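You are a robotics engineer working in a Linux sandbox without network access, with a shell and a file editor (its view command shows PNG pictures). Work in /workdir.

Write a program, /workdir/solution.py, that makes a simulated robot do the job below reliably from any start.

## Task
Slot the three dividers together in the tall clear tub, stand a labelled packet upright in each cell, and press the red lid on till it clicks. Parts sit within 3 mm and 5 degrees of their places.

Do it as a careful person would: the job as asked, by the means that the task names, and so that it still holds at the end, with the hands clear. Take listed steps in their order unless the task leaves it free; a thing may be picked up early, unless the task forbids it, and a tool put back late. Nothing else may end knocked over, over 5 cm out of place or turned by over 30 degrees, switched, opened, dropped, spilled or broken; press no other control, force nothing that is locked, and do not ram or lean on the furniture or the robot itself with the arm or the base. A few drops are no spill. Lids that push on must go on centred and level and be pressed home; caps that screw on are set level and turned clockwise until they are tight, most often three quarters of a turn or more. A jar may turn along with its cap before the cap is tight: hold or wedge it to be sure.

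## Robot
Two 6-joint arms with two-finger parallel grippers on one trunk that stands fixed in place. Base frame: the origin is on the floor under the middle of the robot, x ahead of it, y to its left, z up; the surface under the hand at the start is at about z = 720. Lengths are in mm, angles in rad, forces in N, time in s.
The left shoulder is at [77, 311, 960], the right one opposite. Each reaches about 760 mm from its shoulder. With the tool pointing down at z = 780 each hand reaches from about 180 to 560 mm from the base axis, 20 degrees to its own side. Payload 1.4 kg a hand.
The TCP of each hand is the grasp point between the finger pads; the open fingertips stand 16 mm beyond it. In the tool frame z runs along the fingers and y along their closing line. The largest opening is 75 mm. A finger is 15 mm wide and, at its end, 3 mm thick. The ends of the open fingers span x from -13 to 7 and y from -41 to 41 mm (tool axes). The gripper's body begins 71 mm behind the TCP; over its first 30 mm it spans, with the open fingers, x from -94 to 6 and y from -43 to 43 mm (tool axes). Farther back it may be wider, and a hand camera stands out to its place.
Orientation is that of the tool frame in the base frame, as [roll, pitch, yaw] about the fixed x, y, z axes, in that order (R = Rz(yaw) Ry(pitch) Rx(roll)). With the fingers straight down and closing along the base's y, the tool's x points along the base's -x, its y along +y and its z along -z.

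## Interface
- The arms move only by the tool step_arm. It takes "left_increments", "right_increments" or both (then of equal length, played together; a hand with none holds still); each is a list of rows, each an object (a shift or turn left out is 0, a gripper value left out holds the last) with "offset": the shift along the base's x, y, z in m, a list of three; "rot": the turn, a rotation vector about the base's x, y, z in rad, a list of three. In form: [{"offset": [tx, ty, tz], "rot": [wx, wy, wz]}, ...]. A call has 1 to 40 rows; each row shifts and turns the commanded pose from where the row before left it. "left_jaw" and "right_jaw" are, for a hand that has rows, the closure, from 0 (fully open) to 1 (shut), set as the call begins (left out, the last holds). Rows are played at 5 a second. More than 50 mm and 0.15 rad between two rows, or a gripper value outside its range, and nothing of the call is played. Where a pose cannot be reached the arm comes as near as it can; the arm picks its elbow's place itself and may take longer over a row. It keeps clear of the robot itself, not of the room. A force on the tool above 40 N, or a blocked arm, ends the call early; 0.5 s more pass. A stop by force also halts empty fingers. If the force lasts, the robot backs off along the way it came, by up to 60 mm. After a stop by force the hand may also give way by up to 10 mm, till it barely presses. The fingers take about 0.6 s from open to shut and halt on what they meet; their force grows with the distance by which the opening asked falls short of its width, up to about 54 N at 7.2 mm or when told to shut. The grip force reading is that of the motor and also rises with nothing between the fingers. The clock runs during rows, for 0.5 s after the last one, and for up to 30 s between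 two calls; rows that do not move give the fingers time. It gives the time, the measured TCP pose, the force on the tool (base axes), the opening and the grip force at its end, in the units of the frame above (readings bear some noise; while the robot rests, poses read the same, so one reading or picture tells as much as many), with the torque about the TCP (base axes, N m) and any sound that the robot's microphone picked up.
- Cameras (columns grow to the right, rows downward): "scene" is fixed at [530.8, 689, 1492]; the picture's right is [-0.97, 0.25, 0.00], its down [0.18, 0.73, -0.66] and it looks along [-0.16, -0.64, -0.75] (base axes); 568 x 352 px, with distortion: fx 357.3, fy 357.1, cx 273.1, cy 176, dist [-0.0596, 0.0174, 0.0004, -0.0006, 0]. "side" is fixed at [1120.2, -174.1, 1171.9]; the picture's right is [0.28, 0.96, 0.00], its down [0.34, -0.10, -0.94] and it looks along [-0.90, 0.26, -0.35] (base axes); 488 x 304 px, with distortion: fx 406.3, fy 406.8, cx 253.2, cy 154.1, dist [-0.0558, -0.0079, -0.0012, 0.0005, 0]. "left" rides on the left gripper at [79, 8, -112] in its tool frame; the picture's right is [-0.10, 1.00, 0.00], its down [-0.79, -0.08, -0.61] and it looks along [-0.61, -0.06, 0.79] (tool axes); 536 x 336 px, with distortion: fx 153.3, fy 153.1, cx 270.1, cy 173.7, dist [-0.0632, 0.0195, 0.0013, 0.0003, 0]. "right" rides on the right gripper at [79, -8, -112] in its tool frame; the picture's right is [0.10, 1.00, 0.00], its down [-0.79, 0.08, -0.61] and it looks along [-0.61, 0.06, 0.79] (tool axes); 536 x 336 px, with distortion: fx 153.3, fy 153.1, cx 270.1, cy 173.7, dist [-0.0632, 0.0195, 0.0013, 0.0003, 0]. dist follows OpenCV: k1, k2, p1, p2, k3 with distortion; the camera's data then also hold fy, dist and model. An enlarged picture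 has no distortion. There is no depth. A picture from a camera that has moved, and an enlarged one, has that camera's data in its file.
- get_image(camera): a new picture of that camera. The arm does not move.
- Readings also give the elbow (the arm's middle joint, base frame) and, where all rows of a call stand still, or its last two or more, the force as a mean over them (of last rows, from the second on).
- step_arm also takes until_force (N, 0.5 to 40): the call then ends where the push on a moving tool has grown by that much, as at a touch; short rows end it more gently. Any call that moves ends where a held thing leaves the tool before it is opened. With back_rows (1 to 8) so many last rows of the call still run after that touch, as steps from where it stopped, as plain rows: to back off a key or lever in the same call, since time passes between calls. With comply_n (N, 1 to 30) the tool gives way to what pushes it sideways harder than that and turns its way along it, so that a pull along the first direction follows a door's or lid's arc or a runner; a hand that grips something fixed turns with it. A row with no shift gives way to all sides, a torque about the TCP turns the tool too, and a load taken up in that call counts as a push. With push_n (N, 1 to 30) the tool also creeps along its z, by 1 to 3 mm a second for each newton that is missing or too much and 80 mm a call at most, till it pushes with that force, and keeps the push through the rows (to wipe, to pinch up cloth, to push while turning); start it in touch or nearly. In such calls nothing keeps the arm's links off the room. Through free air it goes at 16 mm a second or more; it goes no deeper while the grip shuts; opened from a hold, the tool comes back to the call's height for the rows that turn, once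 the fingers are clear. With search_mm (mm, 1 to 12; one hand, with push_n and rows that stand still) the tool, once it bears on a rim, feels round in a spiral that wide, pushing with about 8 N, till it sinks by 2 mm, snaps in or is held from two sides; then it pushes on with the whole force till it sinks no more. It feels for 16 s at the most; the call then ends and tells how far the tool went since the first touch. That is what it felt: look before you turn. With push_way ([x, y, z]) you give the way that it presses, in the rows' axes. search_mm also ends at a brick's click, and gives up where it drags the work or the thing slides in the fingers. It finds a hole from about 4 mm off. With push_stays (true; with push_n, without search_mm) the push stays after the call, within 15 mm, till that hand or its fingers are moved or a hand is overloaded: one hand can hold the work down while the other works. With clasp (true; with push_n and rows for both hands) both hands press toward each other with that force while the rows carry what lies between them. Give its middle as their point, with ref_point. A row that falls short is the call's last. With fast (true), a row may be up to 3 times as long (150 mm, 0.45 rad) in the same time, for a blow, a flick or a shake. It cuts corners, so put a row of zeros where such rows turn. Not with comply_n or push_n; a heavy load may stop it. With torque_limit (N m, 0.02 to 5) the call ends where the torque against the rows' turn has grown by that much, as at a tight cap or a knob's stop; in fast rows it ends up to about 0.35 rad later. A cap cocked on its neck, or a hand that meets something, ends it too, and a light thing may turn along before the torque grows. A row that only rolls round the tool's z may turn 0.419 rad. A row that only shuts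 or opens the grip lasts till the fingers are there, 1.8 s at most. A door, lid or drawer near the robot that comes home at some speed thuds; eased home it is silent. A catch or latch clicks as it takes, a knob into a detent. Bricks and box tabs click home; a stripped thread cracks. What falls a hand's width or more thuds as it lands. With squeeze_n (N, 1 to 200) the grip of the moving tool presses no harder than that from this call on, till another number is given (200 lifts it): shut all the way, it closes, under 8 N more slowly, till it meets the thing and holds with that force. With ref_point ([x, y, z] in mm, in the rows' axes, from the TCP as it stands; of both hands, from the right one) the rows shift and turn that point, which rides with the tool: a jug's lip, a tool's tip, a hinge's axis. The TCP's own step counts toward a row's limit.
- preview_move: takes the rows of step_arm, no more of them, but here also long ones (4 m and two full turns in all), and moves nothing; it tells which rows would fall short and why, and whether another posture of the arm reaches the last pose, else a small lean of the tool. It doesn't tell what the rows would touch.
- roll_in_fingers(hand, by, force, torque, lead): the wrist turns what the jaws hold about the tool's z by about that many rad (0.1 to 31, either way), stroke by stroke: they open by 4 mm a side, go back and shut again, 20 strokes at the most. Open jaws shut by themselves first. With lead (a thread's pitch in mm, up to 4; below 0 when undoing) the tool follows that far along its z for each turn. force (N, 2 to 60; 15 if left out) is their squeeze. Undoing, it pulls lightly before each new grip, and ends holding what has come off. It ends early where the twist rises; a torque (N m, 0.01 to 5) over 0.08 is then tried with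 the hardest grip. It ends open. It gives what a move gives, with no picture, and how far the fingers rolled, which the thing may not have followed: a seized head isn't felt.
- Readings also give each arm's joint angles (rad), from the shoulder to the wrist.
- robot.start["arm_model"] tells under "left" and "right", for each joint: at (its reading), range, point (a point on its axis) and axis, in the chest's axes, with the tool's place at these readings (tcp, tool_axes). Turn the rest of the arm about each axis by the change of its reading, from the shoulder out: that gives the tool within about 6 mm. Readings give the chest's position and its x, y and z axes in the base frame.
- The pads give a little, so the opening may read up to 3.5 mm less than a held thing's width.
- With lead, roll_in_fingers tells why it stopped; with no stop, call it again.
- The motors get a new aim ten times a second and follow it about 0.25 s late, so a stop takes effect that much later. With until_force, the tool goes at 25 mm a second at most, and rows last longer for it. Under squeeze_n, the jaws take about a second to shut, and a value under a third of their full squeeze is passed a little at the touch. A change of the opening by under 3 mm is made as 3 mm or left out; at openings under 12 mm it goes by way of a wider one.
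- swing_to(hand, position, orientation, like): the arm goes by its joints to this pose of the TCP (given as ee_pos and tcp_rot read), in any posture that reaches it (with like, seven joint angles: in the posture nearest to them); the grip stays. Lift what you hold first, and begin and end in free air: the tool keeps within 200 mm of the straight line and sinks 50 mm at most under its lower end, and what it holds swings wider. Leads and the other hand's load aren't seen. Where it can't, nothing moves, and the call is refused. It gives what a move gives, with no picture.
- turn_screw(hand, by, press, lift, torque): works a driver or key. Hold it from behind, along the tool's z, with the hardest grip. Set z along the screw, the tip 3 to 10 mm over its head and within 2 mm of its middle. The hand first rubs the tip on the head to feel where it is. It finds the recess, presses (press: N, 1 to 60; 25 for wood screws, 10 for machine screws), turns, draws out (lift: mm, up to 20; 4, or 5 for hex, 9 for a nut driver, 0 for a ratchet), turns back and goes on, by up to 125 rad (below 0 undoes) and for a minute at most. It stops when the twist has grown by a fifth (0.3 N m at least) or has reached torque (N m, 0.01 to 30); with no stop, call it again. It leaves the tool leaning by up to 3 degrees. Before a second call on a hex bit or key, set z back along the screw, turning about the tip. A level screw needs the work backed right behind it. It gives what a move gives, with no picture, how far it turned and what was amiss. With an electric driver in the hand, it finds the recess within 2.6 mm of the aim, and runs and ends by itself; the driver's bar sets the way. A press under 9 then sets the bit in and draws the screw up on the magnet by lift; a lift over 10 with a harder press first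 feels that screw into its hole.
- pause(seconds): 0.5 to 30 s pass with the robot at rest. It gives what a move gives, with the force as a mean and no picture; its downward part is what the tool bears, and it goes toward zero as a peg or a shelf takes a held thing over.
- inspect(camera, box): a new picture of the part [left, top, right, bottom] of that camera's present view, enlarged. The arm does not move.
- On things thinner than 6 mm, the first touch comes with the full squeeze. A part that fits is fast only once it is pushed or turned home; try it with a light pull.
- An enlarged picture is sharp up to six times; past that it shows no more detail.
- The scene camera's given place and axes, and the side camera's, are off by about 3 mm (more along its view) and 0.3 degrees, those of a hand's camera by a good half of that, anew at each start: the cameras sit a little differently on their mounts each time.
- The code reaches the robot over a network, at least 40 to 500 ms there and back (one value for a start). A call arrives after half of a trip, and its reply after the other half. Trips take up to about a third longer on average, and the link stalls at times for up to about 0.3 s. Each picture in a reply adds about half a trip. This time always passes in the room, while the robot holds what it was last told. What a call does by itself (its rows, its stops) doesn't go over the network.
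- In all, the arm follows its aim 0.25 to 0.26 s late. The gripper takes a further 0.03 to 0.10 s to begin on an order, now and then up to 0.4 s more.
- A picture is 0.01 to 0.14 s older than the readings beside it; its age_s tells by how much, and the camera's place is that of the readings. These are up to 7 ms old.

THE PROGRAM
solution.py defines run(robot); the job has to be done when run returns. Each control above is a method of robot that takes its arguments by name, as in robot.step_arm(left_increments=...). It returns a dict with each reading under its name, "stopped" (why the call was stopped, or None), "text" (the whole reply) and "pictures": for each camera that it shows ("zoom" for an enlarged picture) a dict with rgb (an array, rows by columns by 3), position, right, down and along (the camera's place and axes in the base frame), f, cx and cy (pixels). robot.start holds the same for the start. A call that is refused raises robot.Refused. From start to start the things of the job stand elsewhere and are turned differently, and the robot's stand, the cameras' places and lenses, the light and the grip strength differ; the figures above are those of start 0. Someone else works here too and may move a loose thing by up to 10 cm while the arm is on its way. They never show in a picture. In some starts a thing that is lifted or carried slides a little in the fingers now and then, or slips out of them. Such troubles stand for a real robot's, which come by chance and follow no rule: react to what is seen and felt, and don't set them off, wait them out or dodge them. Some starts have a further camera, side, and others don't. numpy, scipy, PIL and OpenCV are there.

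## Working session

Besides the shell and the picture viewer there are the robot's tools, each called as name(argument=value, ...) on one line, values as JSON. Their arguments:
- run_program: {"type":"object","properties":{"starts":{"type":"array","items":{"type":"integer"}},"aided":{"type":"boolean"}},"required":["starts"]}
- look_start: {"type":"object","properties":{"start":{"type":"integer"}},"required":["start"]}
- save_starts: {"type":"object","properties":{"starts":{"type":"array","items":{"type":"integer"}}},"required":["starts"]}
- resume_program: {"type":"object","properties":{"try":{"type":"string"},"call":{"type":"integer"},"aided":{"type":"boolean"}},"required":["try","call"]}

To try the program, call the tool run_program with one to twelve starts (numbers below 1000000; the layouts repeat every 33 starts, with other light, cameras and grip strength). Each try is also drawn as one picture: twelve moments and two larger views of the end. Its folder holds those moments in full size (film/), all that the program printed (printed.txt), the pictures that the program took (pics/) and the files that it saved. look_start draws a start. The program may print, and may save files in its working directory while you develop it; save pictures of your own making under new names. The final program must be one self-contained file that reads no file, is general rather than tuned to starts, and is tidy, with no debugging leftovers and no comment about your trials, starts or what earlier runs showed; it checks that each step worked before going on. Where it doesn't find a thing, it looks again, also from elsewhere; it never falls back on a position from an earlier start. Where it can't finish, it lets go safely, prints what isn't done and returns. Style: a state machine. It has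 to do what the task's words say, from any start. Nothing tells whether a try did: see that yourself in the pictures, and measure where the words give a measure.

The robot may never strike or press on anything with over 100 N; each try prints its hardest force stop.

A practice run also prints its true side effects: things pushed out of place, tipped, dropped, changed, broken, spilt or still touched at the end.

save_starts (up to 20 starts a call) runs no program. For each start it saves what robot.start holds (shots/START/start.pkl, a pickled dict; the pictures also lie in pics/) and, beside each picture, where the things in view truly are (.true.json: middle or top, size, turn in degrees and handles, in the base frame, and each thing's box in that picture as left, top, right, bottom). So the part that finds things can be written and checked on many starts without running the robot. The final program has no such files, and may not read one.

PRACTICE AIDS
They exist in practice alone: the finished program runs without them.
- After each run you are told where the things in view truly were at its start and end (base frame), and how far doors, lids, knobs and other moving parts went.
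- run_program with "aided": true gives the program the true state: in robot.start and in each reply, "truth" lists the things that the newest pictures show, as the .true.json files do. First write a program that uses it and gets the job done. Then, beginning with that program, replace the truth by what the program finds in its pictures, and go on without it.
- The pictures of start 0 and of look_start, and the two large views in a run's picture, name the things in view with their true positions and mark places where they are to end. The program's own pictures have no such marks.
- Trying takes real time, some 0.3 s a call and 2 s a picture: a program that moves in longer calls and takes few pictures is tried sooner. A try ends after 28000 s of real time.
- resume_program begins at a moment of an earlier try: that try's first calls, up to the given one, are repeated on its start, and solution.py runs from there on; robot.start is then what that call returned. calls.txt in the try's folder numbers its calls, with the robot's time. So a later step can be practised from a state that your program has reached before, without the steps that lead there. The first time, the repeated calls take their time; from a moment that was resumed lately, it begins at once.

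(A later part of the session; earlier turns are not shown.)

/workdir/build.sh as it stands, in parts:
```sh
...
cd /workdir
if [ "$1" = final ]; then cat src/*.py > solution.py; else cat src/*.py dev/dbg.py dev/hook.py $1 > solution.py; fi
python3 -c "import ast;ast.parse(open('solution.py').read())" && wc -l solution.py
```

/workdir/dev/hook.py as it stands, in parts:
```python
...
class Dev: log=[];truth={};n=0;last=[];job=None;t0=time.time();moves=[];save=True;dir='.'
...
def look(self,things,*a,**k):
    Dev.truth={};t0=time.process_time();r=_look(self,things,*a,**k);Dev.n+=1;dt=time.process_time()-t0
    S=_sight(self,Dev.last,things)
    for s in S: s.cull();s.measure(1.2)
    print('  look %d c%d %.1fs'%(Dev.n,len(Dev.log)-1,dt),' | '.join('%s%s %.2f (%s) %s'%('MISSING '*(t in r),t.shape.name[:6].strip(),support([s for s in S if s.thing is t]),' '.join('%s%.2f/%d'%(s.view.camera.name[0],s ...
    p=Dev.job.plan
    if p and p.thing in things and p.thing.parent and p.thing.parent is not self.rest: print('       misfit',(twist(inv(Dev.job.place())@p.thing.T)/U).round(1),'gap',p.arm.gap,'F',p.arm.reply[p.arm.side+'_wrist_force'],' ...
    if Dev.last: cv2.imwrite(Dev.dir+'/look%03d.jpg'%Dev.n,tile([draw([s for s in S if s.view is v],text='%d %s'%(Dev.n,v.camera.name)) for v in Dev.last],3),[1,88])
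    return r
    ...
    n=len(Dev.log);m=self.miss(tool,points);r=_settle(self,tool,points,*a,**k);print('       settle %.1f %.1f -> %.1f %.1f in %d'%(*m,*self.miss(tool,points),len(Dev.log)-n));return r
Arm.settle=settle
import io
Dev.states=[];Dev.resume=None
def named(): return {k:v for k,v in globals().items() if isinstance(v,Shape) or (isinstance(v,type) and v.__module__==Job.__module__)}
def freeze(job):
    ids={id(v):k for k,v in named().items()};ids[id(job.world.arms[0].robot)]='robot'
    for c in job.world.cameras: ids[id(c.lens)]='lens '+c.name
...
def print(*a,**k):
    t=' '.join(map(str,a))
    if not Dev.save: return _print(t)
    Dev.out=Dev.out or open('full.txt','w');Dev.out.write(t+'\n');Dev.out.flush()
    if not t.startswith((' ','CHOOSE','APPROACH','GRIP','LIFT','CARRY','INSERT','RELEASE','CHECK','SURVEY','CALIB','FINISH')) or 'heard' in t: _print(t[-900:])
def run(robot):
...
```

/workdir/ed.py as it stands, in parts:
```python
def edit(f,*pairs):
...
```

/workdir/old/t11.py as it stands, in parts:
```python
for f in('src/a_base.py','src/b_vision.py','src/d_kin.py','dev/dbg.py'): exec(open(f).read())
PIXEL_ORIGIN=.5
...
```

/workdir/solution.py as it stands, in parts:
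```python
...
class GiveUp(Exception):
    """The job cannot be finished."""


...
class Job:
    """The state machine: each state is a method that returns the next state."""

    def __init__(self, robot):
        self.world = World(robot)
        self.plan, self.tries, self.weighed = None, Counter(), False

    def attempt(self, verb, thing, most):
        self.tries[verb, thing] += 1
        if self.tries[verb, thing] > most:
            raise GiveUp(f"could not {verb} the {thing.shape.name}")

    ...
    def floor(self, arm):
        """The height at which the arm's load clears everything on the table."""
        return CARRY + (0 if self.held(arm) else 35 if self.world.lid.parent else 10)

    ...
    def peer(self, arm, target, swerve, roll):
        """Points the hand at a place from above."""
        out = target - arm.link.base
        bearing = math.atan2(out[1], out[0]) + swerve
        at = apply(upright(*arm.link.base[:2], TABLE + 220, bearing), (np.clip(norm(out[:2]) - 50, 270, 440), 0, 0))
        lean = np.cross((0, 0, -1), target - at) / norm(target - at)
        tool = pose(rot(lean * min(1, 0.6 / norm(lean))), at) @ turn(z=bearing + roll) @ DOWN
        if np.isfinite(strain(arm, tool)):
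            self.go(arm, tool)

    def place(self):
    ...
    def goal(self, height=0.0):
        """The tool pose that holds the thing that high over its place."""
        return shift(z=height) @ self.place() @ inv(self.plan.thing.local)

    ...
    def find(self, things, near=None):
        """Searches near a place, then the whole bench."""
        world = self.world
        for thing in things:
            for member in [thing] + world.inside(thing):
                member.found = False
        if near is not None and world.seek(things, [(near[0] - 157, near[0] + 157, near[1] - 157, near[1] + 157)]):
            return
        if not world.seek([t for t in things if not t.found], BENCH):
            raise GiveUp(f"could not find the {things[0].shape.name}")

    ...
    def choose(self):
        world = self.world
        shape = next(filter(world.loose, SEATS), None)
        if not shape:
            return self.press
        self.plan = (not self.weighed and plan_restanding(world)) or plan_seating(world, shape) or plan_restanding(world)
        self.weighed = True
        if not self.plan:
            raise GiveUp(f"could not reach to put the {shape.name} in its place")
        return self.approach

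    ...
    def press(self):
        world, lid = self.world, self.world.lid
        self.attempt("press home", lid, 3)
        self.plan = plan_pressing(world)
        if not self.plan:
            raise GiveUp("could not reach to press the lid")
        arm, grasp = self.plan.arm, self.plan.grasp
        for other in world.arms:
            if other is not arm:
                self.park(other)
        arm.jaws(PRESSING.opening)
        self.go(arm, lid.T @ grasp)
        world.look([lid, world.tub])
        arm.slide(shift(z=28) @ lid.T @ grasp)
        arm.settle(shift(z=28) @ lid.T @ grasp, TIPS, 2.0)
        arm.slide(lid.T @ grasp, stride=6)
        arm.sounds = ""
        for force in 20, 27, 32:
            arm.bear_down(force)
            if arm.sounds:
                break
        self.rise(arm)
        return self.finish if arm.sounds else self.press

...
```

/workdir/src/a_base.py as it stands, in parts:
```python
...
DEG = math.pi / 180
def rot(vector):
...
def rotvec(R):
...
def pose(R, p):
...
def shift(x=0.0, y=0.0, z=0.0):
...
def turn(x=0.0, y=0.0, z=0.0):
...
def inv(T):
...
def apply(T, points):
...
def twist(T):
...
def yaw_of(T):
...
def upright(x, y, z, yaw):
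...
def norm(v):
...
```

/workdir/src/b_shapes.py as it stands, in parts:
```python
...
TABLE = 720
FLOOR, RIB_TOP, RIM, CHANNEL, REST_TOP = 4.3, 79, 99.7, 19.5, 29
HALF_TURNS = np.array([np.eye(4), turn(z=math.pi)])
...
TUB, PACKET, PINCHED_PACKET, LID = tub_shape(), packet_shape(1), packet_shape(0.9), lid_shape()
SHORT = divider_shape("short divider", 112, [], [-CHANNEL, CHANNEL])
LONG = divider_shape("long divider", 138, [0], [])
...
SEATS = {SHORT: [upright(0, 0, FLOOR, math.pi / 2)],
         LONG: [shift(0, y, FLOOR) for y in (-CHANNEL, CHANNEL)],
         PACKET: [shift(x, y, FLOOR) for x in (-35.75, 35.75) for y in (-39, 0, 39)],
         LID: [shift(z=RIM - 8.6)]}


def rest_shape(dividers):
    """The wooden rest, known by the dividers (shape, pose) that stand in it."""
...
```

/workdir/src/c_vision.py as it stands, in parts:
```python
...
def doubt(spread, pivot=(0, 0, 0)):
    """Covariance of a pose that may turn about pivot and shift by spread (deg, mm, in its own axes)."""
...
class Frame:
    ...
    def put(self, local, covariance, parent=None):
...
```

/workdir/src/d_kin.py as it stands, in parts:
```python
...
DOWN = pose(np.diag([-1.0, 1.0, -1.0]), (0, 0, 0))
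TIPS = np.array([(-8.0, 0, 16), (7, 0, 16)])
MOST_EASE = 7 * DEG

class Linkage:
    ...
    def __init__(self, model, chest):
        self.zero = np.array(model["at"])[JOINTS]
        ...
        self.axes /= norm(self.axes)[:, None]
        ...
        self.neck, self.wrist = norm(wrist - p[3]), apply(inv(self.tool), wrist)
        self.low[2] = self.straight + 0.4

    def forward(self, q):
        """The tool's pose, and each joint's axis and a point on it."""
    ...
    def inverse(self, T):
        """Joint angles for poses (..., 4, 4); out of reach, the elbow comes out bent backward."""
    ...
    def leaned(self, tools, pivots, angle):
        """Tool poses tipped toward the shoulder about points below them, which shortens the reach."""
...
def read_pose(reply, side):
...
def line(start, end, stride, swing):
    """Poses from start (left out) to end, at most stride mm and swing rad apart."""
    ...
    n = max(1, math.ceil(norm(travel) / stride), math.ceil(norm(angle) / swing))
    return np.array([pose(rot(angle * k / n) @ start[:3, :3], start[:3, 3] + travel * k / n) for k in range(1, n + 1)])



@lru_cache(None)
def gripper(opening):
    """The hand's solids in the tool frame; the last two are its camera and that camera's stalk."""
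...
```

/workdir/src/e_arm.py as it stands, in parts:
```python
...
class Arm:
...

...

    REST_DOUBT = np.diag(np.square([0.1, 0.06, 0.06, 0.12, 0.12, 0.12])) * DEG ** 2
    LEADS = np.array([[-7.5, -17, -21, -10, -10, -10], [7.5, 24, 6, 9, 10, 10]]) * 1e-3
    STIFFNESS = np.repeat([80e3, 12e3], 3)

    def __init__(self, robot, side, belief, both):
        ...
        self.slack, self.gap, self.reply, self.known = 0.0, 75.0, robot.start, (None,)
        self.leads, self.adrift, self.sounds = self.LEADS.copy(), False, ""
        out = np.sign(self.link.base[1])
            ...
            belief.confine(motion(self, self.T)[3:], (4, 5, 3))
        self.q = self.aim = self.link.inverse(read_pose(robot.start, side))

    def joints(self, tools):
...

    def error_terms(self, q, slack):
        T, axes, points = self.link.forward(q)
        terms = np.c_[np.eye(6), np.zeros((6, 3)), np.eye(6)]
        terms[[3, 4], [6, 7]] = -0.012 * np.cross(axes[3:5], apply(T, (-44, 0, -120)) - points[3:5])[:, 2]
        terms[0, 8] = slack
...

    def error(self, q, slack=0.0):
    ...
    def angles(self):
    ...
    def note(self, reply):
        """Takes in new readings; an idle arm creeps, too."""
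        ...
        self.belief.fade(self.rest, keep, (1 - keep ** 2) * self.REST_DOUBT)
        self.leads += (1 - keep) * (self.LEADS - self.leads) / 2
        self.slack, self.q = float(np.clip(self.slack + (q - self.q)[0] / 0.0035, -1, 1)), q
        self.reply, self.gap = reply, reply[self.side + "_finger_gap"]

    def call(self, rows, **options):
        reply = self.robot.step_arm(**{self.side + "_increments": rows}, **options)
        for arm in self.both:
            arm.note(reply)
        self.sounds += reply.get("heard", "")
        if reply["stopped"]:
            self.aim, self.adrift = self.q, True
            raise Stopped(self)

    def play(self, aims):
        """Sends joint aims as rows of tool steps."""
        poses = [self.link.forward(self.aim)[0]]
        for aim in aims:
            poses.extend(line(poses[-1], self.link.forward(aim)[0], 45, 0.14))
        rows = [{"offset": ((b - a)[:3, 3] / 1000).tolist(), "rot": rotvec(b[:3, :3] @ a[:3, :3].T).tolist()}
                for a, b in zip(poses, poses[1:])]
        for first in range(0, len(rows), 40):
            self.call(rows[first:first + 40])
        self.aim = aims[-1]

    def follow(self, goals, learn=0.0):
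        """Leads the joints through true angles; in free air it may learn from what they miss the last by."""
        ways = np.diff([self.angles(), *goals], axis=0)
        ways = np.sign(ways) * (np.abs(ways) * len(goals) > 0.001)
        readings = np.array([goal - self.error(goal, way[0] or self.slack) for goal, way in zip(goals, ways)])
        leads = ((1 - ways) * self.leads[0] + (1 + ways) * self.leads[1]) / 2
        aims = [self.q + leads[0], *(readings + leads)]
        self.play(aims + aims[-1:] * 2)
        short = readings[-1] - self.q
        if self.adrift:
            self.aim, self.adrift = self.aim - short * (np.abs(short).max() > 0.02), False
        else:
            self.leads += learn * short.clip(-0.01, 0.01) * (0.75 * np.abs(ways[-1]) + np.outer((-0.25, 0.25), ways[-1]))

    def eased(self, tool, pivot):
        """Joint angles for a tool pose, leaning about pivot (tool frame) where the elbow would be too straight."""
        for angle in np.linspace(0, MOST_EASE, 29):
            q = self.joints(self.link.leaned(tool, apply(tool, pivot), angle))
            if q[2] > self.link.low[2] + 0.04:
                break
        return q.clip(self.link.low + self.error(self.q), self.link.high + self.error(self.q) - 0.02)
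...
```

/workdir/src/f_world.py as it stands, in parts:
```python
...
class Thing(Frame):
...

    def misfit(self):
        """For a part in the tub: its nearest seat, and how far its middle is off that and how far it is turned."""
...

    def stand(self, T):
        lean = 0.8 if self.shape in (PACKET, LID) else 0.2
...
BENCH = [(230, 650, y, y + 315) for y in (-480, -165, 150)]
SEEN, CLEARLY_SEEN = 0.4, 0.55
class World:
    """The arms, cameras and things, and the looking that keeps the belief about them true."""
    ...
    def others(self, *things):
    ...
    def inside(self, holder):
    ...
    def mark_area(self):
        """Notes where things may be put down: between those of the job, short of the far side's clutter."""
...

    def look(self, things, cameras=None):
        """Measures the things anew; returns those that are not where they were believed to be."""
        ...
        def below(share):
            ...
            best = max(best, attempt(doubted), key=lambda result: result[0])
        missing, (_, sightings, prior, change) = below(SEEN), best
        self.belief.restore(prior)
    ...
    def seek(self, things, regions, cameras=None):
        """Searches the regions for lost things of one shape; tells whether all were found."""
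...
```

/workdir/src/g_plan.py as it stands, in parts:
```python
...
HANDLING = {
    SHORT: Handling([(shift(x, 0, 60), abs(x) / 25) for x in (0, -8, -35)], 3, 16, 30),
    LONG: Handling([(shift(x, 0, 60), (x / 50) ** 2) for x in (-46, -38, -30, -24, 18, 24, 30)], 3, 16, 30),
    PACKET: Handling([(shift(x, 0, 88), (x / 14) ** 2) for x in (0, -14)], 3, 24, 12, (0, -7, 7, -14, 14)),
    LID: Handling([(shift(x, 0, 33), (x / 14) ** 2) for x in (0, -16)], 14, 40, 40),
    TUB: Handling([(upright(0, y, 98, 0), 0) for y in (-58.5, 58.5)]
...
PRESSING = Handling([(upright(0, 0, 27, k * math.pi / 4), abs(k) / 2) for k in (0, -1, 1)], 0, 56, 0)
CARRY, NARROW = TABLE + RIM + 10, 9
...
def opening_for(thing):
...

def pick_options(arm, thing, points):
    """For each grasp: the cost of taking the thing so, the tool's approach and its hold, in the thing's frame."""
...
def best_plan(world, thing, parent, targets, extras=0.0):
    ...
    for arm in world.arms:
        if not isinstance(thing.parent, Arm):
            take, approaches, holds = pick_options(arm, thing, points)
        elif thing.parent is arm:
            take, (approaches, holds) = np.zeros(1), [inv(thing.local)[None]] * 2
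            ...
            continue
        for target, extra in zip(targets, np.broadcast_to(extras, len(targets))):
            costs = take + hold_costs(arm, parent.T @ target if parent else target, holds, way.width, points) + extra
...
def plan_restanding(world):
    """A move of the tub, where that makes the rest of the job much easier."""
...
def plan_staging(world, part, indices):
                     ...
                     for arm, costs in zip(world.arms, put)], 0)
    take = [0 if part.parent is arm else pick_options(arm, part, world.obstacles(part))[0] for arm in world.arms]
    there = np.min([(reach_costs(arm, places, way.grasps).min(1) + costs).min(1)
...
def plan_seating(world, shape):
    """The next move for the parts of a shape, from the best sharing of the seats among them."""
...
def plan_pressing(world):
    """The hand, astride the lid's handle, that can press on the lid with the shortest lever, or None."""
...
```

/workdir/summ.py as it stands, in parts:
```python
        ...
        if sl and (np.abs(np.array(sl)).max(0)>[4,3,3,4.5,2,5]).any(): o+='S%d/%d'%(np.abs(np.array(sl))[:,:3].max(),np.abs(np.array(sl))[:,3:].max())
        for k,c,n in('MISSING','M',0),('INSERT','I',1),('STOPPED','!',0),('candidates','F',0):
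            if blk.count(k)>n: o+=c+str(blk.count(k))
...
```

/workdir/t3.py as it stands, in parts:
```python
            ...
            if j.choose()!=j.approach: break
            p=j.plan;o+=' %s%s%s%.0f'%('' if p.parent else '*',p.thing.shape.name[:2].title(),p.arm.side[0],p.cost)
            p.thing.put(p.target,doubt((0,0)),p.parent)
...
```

```bash
cd /workdir && cp -r src old/src_017 && python3 - <<'E'
from ed import edit
edit('src/d_kin.py',("self.straight + 0.4","self.straight + 0.28"),("MOST_EASE = 7 * DEG","HAND_MIDDLE = (-44, 0, -120)\nMOST_EASE = 7 * DEG"),("range(1, n + 1)])\n\n\n\n","range(1, n + 1)])\n\n\n"))
edit('src/e_arm.py',
("[[-7.5, -17, -21, -10, -10, -10], [7.5, 24, 6, 9, 10, 10]]","[[-6.5, -28, -19, -14, -11, -9], [6.5, 22, 13, 11.5, 11, 9]]"),
('self.leads, self.adrift, self.sounds = self.LEADS.copy(), False, ""','self.command, self.learnt, self.sounds = read_pose(robot.start, side), np.zeros((2, 6)), ""'),
("self.q = self.aim = self.link.inverse(read_pose(robot.start, side))","self.q = self.link.inverse(self.command)"),
("apply(T, (-44, 0, -120))","apply(T, HAND_MIDDLE)"),
("    def error_terms(",'''    def room(self, tools):
        """How far each joint is from its nearer end at these poses, both truly and as it is read."""
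        q = np.array([self.link.inverse(tools) - (0, 0, 0.12, 0, 0, 0), self.joints(tools) - self.error(self.q)])
        return np.minimum(q - self.link.low, self.link.high - q).min(0)

    def error_terms('''),
("        self.leads += (1 - keep) * (self.LEADS - self.leads) / 2\n","        self.learnt = math.sqrt(keep) * self.learnt.clip(-0.02, 0.02)\n"),
("    def call(self",None,'''    def call(self, rows, **options):
        reply = self.robot.step_arm(**{self.side + "_increments": rows}, **options)
        self.sounds += reply.get("heard", "")
        for arm in self.both:
            arm.note(reply)
        if reply["stopped"]:
            self.command = read_pose(reply, self.side)
            raise Stopped

    def play(self, aims):
        """Sends joint aims as rows of tool steps, rounded as the robot takes them."""
        rows = []
        for aim in aims:
            for T in line(self.command, self.link.forward(aim)[0], 45, 0.14):
                R, p = self.command[:3, :3], self.command[:3, 3]
                offset, swing = np.round([(T[:3, 3] - p) / 1000, rotvec(T[:3, :3] @ R.T)], 4)
                self.command = pose(rot(swing) @ R, p + 1000 * offset)
                rows.append({"offset": offset.tolist(), "rot": swing.tolist()})
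        for first in range(0, len(rows), 40):
            self.call(rows[first:first + 40])

    def leads(self, q):
        """How far ahead each joint must be aimed to go back and forth; the shoulder's friction grows with reach."""
        lever = norm((apply(self.link.forward(q)[0], HAND_MIDDLE) - self.link.base)[:2])
        return self.LEADS * (1, (lever + 50) / 500, 1, 1, 1, 1) + self.learnt

    def follow(self, goals, learn=0.0):
        """Leads the joints through true angles; in free air it may learn from what they miss the last by."""
        ways = np.diff([self.angles(), *goals], axis=0)
        ways = np.sign(ways) * (np.abs(ways) * len(goals) > 0.001)
        readings = [goal - self.error(goal, way[0] or self.slack) for goal, way in zip(goals, ways)]
        readings = np.clip(readings, self.link.low, self.link.high - 0.02)
        aims = [q + (self.leads(q) * [1 - way, 1 + way]).mean(0) for q, way in zip([self.q, *readings], [ways[0], *ways])]
        self.play(aims + aims[-1:] * 2)
        short = (readings[-1] - self.q).clip(-0.01, 0.01)
        self.learnt += learn * short * (0.75 * np.abs(ways[-1]) + np.outer((-0.25, 0.25), ways[-1]))

    def eased(self, tool, points):
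        """A tool pose, leaning about points (tool frame) where the elbow or the wrist would be near its end."""
        leans = np.array([self.link.leaned(tool, apply(tool, points).mean(0), a) for a in np.linspace(0, MOST_EASE, 29)])
        return leans[self.room(leans)[:, 2:4].min(1).clip(None, 0.04).argmax()]

    def slide(self, tool, points=TIPS, stride=10, gently=0):
        """Goes in a straight line, the first mm of it gently: the wrist trails the more, the faster it goes."""
        poses = line(self.T, tool, 2, 0.01)
        self.follow([self.joints(self.eased(T, points)) for k, T in enumerate(poses)
                     if 2 * k < gently or (len(poses) - 1 - k) % (stride // 2) == 0])

    def travel(self, tool, load, floor):
        """Swings to a pose, with the hand and the load's corners (tool frame) kept above floor."""
        corners = np.concatenate([load] + [solid.points for solid in gripper(round(self.gap))])
        start, end = self.angles(), self.joints(tool)
        steps, path = 2 + int(np.abs(end - start) @ (1.5, 1.5, 1, 1, 1, 0.7) / 0.14), []
        for k in range(1, steps):
            q = start + (end - start) * (k - 0.5) / (steps - 1)
            while apply(self.tool(q), corners)[:, 2].min() < floor + min(22, 10 * k, 10 * (steps - k)):
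                q[1] -= 0.005
            path.append(q)
        self.follow(path + [end], learn=0.15)

    def miss(self, tool, points):
        """How far points (tool frame) are at most from where the pose would put them: sideways and upward."""
        apart = apply(self.T, points) - apply(self.eased(tool, points), points)
        return norm(apart[:, :2]).max(), apart[:, 2].max()

    def settle(self, tool, points, within=1.0, leeway=4.0):
        """Nudges as few joints as will bring points (tool frame) over their places, at about their height."""
        goal = self.joints(self.eased(tool, points))
        for _ in range(5):
            aside, above = self.miss(tool, points)
            if aside < within and abs(above) < leeway:
                break
            T, axes, centres = self.link.forward(self.angles())
            J = np.c_[70 * axes, np.cross(axes, apply(T, points).mean(0) - centres) * (1, 1, within / leeway)].T
            wanted = J @ (goal - self.angles())
            steps = np.linalg.pinv(J * np.array(list(product((0, 1), repeat=6)))[1:, None]) @ wanted
            scatter = (np.abs(steps) > 1e-9) * (0.0012 + 0.1 * np.abs(steps)) * norm(J.T)
            self.follow([self.angles() + steps[np.hypot(norm(steps @ J.T - wanted), norm(scatter)).argmin()]], learn=0.5)

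    def bear_down(self, force):
        """Winds up the joints' springs till the fingertips push straight down that hard, and unwinds them."""
        T, axes, centres = self.link.forward(self.angles())
        bends = -force * np.cross(axes, apply(T, TIPS.mean(0)) - centres)[:, 2] / self.STIFFNESS
        bends += bends.clip(*self.leads(self.q))
        ramp = np.linspace(0, 1, 11)
        self.play(self.q + np.outer(np.r_[ramp, np.ones(6), ramp[::-1], 0], bends))

    def jaws(self, opening, squeeze=30):
        self.call([{"offset": [0, 0, 0]}] * (3 if opening else 7),
                  **{self.side + "_jaw": 1 - opening / 75}, squeeze_n=squeeze)
'''))
edit('src/b_shapes.py',("         LID: [shift(z=RIM - 8.6)]}\n","""         LID: [shift(z=RIM - 8.6)]}
PLAY = {SHORT: (4, 4, 4, 9, 2.7, 2.7), LONG: (4, 4, 4, 9, 2.7, 2.7),
        PACKET: (4, 4, 4, 2.7, 2.7, 2.7), LID: (1.5, 1.5, 2, 4, 4, 4)}
"""))
edit('src/f_world.py',
("    def misfit(self):","    def stand(self",'''    def seating(self):
        """The seat in which a part in the tub sits well, or None."""
        middle = shift(z=self.shape.height / 2)
        for (index, seat), half in product(enumerate(SEATS[self.shape]), HALF_TURNS):
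            off = twist(inv(seat @ half @ middle) @ self.local @ middle) / PLAY[self.shape]
            if norm(off[:3]) < DEG and norm(off[3:]) < 1:
                return index
        return None

'''),
("def look(self, things, cameras=None):","def look(self, things, cameras=None, enough=SEEN):"),("below(SEEN), best","below(enough), best"))
edit('src/g_plan.py',
("for x in (0, -8, -35)], 3, 16, 30)","for x in (0, -8, -35)], 3, 16, 50)"),("18, 24, 30)], 3, 16, 30)","18, 24, 30)], 3, 16, 50)"),
("        if not isinstance(thing.parent, Arm):","        for target, extra in","        take, approaches, holds = pick_options(arm, thing, points)\n"),
("0 if part.parent is arm else pick_options","pick_options"))
E
cat > src/h_job.py <<'E'


# ---------------------------------------------------------------- the job

# The heights over its place at which a thing halts on its way down, and how nearly it is aimed there (0: not at all).
HALTS = {SHORT: {106: 2, 84: 1, 64: 0, -3: 0}, LONG: {106: 2, 84: 1, 64: 0, 52: 0, -3: 0},
         PACKET: {105: 2, 74: 1.5, 52: 0, 2: 1}, LID: {20: 2, 13: 1, -3: 0}}
PLAIN_HALTS = {25: 1.5, -3: 0}
EMPTY = 0.8


class GiveUp(Exception):
    """The job cannot be finished."""


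class TubMoved(Exception):
    """The tub is not where it was."""


class Job:
    """The state machine: each state is a method that returns the next state."""

    def __init__(self, robot):
        self.world = World(robot)
        self.plan = self.origin = self.failure = None
        self.tries, self.weighed = Counter(), False

    def attempt(self, verb, thing, most):
        self.tries[verb, thing] += 1
        if self.tries[verb, thing] > most:
            raise GiveUp(f"could not {verb} the {thing.shape.name}")

    def clicked(self):
        return any(word in arm.sounds for arm in self.world.arms for word in ("snap", "click"))

    # ---- moving

    def held(self, arm):
        return next((thing for thing in self.world.others() if thing.parent is arm), None)

    def load(self, arm):
        """The corners of what the arm holds, foot first, or its fingertips, in the tool frame."""
        thing = self.held(arm)
        return apply(thing.local, sorted(thing.shape.bulk.points, key=lambda corner: corner[2])) if thing else TIPS

    def foot(self, arm):
        return self.load(arm)[:4]

    def floor(self, arm):
        """The height at which the arm's load clears everything on the table."""
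        return CARRY + (0 if self.held(arm) else 35 if self.world.lid.parent else 10)

    def raised(self, arm, tool):
        return shift(z=max(0, self.floor(arm) - apply(tool, self.load(arm))[:, 2].min())) @ tool

    def rise(self, arm):
        if (self.raised(arm, arm.T) - arm.T)[2, 3] > 3:
            arm.slide(self.raised(arm, arm.T), self.foot(arm))

    def go(self, arm, tool):
        self.rise(arm)
        arm.travel(arm.eased(self.raised(arm, tool), self.foot(arm)), self.load(arm), self.floor(arm))

    def park(self, but=None):
        """Takes the arms out of the way, to where their cameras overlook the bench, and lets them go slack."""
        for arm in self.world.arms:
            if arm is not but and norm((arm.T - arm.post)[:3, 3]) + 100 * norm(twist(inv(arm.T) @ arm.post)[:3]) > 60:
                self.go(arm, arm.post)
                arm.play([arm.q])
                if arm.gap < 70 and not self.held(arm):
                    arm.jaws(75)

    def peer(self, arm, target, swerve=0.0, roll=0.0):
        """Points the hand at a place from above."""
        out = target - arm.link.base
        bearing = math.atan2(out[1], out[0]) + swerve
        at = apply(upright(*arm.link.base[:2], TABLE + 220, bearing), (np.clip(norm(out[:2]) - 50, 270, 440), 0, 0))
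        lean = np.cross((0, 0, -1), target - at) / norm(target - at)
        tool = pose(rot(lean * min(1, 0.6 / norm(lean))), at) @ turn(z=bearing + roll) @ DOWN
        if arm.room(self.raised(arm, tool)).min() > 0.03:
            self.park(but=arm)
            self.go(arm, tool)

    def goal(self, height=0.0):
        """The tool pose that holds the thing that high over its place."""
        _, thing, _, _, _, parent, target = self.plan
        return shift(z=height) @ (parent.T @ target if parent else target) @ inv(thing.local)

    def miss(self, height):
        return self.plan.arm.miss(self.goal(max(height, 0)), self.foot(self.plan.arm))

    def in_reach(self):
        arm = self.plan.arm
        over = arm.eased(self.raised(arm, self.goal()), self.foot(arm))
        return arm.room(np.array([over, self.goal()])).min() > -0.03

    def lower(self, height):
        """Lets the thing down to that height over its place; tells whether nothing held it up."""
        arm = self.plan.arm
        for beyond in 0, 5:
            if self.miss(height)[1] > 4:
                arm.slide(self.goal(height - beyond), self.foot(arm), 6, 24)
        if self.miss(height)[1] > 5:
            self.watch()
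        return self.miss(height)[1] <= 5

    def align(self, height, within):
        """Aims the thing at its place by sight, from that height; tells whether it is all the way down there."""
        arm = self.plan.arm
        for _ in range(4):
            if within:
                arm.settle(self.goal(height), self.foot(arm), within, 4 if height > 15 else 2.5)
            seen = self.watch() or height < 10
            if seen and (self.miss(height)[0] < 1.6 * within or not within):
                break
        return seen and self.miss(height)[1] < 6

    def turn_back(self):
        self.plan = self.plan._replace(parent=self.origin[0], target=self.origin[1])

    # ---- looking

    def find(self, things, near=None):
        """Searches near a place, then the whole bench, then each part of it from close by."""
        world = self.world
        nearby = [] if near is None else [(near[0] - 157, near[0] + 157, near[1] - 157, near[1] + 157)]
        for thing in things:
            for member in [thing] + world.inside(thing):
                member.found = False
        if nearby and world.seek(things, nearby):
            return
        self.park()
        if world.seek(things, BENCH):
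            return
        for region in nearby + BENCH:
            middle = np.r_[np.reshape(region, (2, 2)).mean(1), TABLE]
            self.peer(min(world.arms, key=lambda arm: norm(arm.link.base - middle)), middle)
            if world.seek(things, [region]):
                return
        raise GiveUp(f"could not find the {things[0].shape.name}")

    def stayed(self, thing):
        """Measures a thing anew, searching if need be; tells whether it is still where the plan has it."""
        before = thing.corners()
        if self.world.look([thing]):
            self.find([thing.parent or thing], before.mean(0))
            return False
        return norm(thing.corners() - before).max() < 10

    def watch(self):
        """Measures the held thing, and the tub if it goes there; tells whether the thing was seen."""
        world, (_, thing, arm, _, _, parent, _) = self.world, self.plan
        if arm.gap < EMPTY:
            raise Stopped
        missing = world.look([thing, parent] if parent is world.tub else [thing])
        if parent in missing:
            raise TubMoved
        return not missing

    # ---- states

    def survey(self):
        """Finds the things of the job."""
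        world = self.world
        self.park()
        scene, kinds = world.cameras[0], ([world.rest], [world.lid], world.packets, [world.tub])
        for things in kinds[:3]:
            world.seek(things, BENCH, [scene])
        for camera in world.cameras[1:] if world.others() else ():
            world.look(world.others(world.rest), [scene, camera])
        for things in kinds:
            if not all(thing.found for thing in things):
                self.find([thing for thing in things if not thing.found])
        world.mark_area()
        return self.calibrate

    def calibrate(self):
        """Learns each arm's errors by looking at the tub from several postures."""
        world = self.world
        for arm, camera in zip(world.arms, world.cameras[1:]):
            for swerve, roll in (0, 0), (0.25, 1.2), (-0.25, 0), (0.1, -1.2):
                self.peer(arm, apply(world.tub.T, (0, 0, 50)), swerve, roll)
                if world.tub in world.look([world.tub, *world.dividers], [world.cameras[0], camera]):
                    self.find([world.tub], world.tub.T[:3, 3])
        return self.choose

    def choose(self):
        """Plans the next move: the parts in their order, after moving the tub if its cells are hard to reach."""
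        world = self.world
        shape = next(filter(world.loose, SEATS), None)
        if not shape:
            return self.finish if self.clicked() else self.press
        self.plan = (not self.weighed and plan_restanding(world)) or plan_seating(world, shape) or plan_restanding(world)
        if not self.plan:
            raise GiveUp(f"could not reach to put the {shape.name} in its place")
        return self.approach

    def approach(self):
        """Brings the open hand just over the thing, looking on the way."""
        _, thing, arm, approach, *_ = self.plan
        self.attempt("pick up", thing, 9)
        self.park(but=arm)
        arm.jaws(opening_for(thing))
        self.go(arm, thing.T @ approach)
        if not self.stayed(thing):
            return self.choose
        arm.slide(shift(z=30) @ thing.T @ approach)
        return self.grip if self.stayed(thing) else self.choose

    def grip(self):
        """Closes the fingers on the thing; the opening tells whether they have it."""
        _, thing, arm, approach, grasp, *_ = self.plan
        way = HANDLING[thing.shape]
        arm.settle(shift(z=30) @ thing.T @ approach, TIPS, 1.5, 6)
        arm.slide(thing.T @ approach, stride=4)
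        if arm.miss(thing.T @ approach, TIPS)[1] > 10:
            return self.withdraw
        arm.settle(thing.T @ approach, TIPS, 1.3, 2.5)
        grasp = shift(*((inv(thing.T) @ arm.T - grasp)[:3, 3] * (1, 0, 1))) @ grasp
        arm.jaws(0, way.squeeze)
        if not EMPTY < arm.gap < way.width + 4:
            return self.withdraw
        self.origin, self.weighed = (thing.parent, thing.local), True
        thing.put(inv(grasp), doubt((0.4, 1, 0.4, 1, 0.3, 1), grasp[:3, 3]), arm)
        for each in self.world.arms:
            each.sounds = ""
        return self.lift

    def lift(self):
        """Takes the thing straight up, and sees how it sits in the fingers."""
        self.rise(self.plan.arm)
        if self.plan.arm.gap < EMPTY:
            return self.retrieve
        self.world.look([self.plan.thing])
        return self.carry

    def carry(self):
        """Brings the thing over its place, or back if that is out of reach as it is held now."""
        self.attempt("seat", self.plan.thing, 12)
        if not self.in_reach():
            self.turn_back()
        self.go(self.plan.arm, self.goal())
        self.watch()
        return self.insert if self.miss(0)[0] < 15 else self.carry

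    def insert(self):
        """Lets the thing down by stages; where it catches, it is lifted for another try."""
        halts = HALTS[self.plan.thing.shape] if self.plan.parent is self.world.tub else PLAIN_HALTS
        for height, within in halts.items():
            if not (self.lower(height) and self.align(height, within)):
                return self.lift
        return self.release

    def release(self):
        """Hands the thing over to what it stands on."""
        _, thing, _, _, _, parent, target = self.plan
        local = inv(parent.T) @ thing.T if parent else thing.T
        level = upright(*local[:2, 3], target[2, 3], yaw_of(local))
        if not parent:
            thing.stand(level)
        elif thing.shape is LID:
            thing.put(local, doubt((2, 3)), parent)
        elif thing.shape is PACKET:
            thing.put(level, doubt((1.5, 1, 1.5, 1.5, 1.5, 0.5)), parent)
        else:
            thing.put(target, doubt((0.3, 0.4)), parent)
        return self.withdraw

    def withdraw(self):
        """Opens the fingers and draws them straight up."""
        _, thing, arm, *_ = self.plan
        arm.jaws(min(75, max(arm.gap, opening_for(thing))))
        self.rise(arm)
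        arm.jaws(75)
        return self.finish if self.failure else self.check

    def check(self):
        """Looks whether the thing sits in a seat; if not, it is still loose and is taken up again."""
        world, thing = self.world, self.plan.thing
        missing = world.look([thing, world.tub] if thing.parent is world.tub else [thing])
        if thing.parent in missing:
            raise TubMoved
        if missing:
            return self.retrieve
        thing.seat = thing.seating() if thing.parent is world.tub else None
        return self.choose

    def retrieve(self):
        """Finds a thing that got away, from other viewpoints: where it was bound or came from, else anywhere."""
        world, (_, thing, arm, _, _, parent, target) = self.world, self.plan
        self.attempt("keep track of", thing, 4)
        last, places = thing.T[:3, 3], [(parent, target)]
        places.append(self.origin if self.held(arm) else (thing.parent, thing.local))
        thing.found, thing.seat = False, None
        self.rise(arm)
        arm.jaws(75)
        for holder, local in places:
            thing.put(local, doubt((2, 2.5)), holder)
            for roll in 0, 1.2, -1.2:
                self.peer(arm, thing.corners().mean(0), 0, roll)
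                if not world.look([thing], enough=CLEARLY_SEEN):
                    thing.found, thing.seat = True, thing.seating() if holder is world.tub else None
                    return self.choose
        if thing in world.dividers:
            raise GiveUp(f"lost the {thing.shape.name}")
        self.find([thing], last)
        return self.choose

    def follow_tub(self):
        """Draws the hand clear and finds where the tub has gone."""
        world = self.world
        self.attempt("keep track of", world.tub, 8)
        self.rise(self.plan.arm)
        if world.look([world.tub], enough=CLEARLY_SEEN):
            self.find([world.tub], world.tub.T[:3, 3])
            self.park(but=self.plan.arm)
        return self.lift if self.held(self.plan.arm) else self.check

    def recover(self):
        """After a move that ended early: goes on from what is in the hand."""
        self.attempt("move freely at", self.world.tub, 12)
        if not self.plan:
            return self.survey
        return self.lift if self.held(self.plan.arm) else self.withdraw

    def press(self):
        """Pushes the lid down on both sides of its handle, harder each time, till it clicks."""
        world, lid = self.world, self.world.lid
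        self.attempt("press home", lid, 4)
        self.plan = plan_pressing(world)
        if not self.plan:
            raise GiveUp("could not reach to press the lid")
        arm, grasp = self.plan.arm, self.plan.grasp
        self.park(but=arm)
        arm.jaws(PRESSING.opening)
        self.go(arm, lid.T @ grasp)
        if not self.stayed(lid):
            return self.check
        arm.slide(shift(z=28) @ lid.T @ grasp)
        arm.settle(shift(z=28) @ lid.T @ grasp, TIPS, 2.0)
        arm.slide(lid.T @ grasp, stride=6)
        for force in 20, 27, 32:
            if not self.clicked():
                arm.bear_down(force)
        return self.withdraw

    def abandon(self):
        """Sets what is still held down where it came from."""
        if not (self.plan and self.held(self.plan.arm)):
            return self.finish
        self.turn_back()
        self.park(but=self.plan.arm)
        self.go(self.plan.arm, self.goal())
        if self.lower(25) and self.align(25, 1.5):
            self.lower(-3)
        return self.release

    def finish(self):
        """Takes the hands clear."""
        self.park()
        return None

    def report(self):
        left = Counter(part.shape.name for part in self.world.parts if part.seat is None)
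        undone = [f"{name} not in place ({count})" for name, count in left.items()]
        undone += [] if self.clicked() else ["lid not clicked home"]
        print(f"Not finished: {self.failure}. Still open: {', '.join(undone)}." if undone else
              "Done: three dividers and six packets are in the tub, and the lid has clicked home.")


def run(robot):
    job = Job(robot)
    state = job.survey
    endings = iter([job.abandon, job.abandon, job.finish, None])
    while state:
        try:
            state = state()
        except (Stopped, TubMoved, GiveUp, robot.Refused) as trouble:
            if job.failure or not isinstance(trouble, (Stopped, TubMoved)):
                job.failure, state = job.failure or str(trouble), next(endings)
            else:
                state = job.recover if isinstance(trouble, Stopped) else job.follow_tub
    job.report()
E
python3 - <<'E'
from ed import edit
edit('dev/hook.py',("inv(Dev.job.place())","inv(p.parent.T@p.target if p.parent else p.target)"),("'CHECK','SURVEY'","'CHECK','WITHDRAW','REPORT','SURVEY'"),
("Arm.settle=settle\n","""Arm.settle=settle
_lower=Job.lower
def lower(self,h):
    n=len(Dev.moves);r=_lower(self,h);print('       lower %d: %.1f %.1f in %d%s'%(h,*self.miss(h),len(Dev.moves)-n,'' if r else ' BLOCKED'));return r
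Job.lower=lower
"""))
edit('t3.py',("            p=j.plan;","            j.weighed=True;p=j.plan;"))
edit('summ.py',("('INSERT','I',1)","('INSERT','I',1),('BLOCKED','B',0),('RETRIEVE','R',0)"))
E
./build.sh; (python3 t3.py 1 > t3_1.txt & python3 t3.py 2 > t3_2.txt; wait); grep -h '\*\|FAIL' t3_1.txt t3_2.txt | cut -c1-200
```

```text
1675 solution.py
 6 *Tur8 Shr0 Lor0 Lor0 Par0 Par0 Par0 Par1 Par1 Par1 Lil4 3.6s
 8 Shr0 Lor0 Lor1 Par0 Par1 Par1 Par1 Par3 Par3 *Lil0 Lir0 5.1s
 9 *Tur7 Shr0 Lor0 Lor0 Par0 Par0 Par2 Par1 Par1 Par2 Lil1 3.9s
12 *Tur16 Shl1 Lol1 Lol2 Par0 Pal1 Par1 Par2 Pal2 Par3 Lil1 4.0s
14 Shr1 Lor1 Lor1 Par0 Par0 Par1 Par1 Par2 Par3 *Lil1 Lir0 4.1s
17 *Tur8 Shr0 Lor0 Lor0 Par0 Par0 Par0 Par0 Par1 Par2 Lil1 4.2s
19 *Tur12 Shr0 Lor0 Lor0 Par0 Par0 Par0 Par0 Par0 Par3 *Lil1 Lir0 3.5s
23 Shr0 Lor0 Lor0 Par0 Par0 Par0 Par0 Par2 Par6 *Lil3 Lir3 3.3s
27 *Tur13 Shr0 Lor0 Lor0 Par0 Par0 Par0 Par1 Par1 Par3 *Lil0 Lir0 4.2s
28 *Tur4 Shl0 Lol0 Lol0 Par0 Par0 Par0 Pal1 Par0 Par1 Lil0 5.1s
30 *Tur41 Shl3 Lor2 FAIL could not reach to put the long divider in its place 2.0s
31 *Tur11 Shl0 Lol0 Lol1 Par0 Par0 Par0 Par0 Par0 Par7 Lil0 5.1s
 8 *Tur10 Shr0 Lor0 Lor1 Par0 Par0 Par0 Par1 Par2 Par3 Lil1 5.2s
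 9 *Tur8 Shr0 Lor0 Lor0 Par0 Par0 Par0 Par1 Par1 Par2 Lil1 4.5s
12 *Tul13 Shl1 Lol0 Lol1 Pal0 Pal0 Par1 Pal3 Pal1 Par3 Lil0 4.0s
14 Shr1 Lor1 Lor1 Par0 Par0 Par0 Par0 Par1 Par3 *Lil2 Lir0 4.1s
17 *Tur8 Shr0 Lor0 Lor0 Par0 Par0 Par0 Par0 Par1 Par2 Lil2 4.5s
19 Shr0 Lor0 Lor1 Par0 Par0 Par0 Par2 Par2 Par2 *Lil0 Lir0 4.1s
23 Shr0 Lor0 Lor0 Par0 Par0 Par0 Par0 Par3 Par6 *Lil4 Lir3 3.3s
27 *Tur13 Shr0 Lor0 Lor0 Par0 Par0 Par0 Par1 Par1 Par3 *Lil0 Lir0 4.1s
28 *Tur4 Shl0 Lol0 Lol0 Par0 Par0 Pal1 Par0 Par0 Par1 Lil0 4.3s
30 *Tur144 Shl3 Lor4 FAIL could not reach to put the long divider in its place 2.0s
31 *Tur16 Shl0 Lol0 Lol1 Par0 Par0 Par0 Par0 Par0 Pal10 Lil0 5.1s
```

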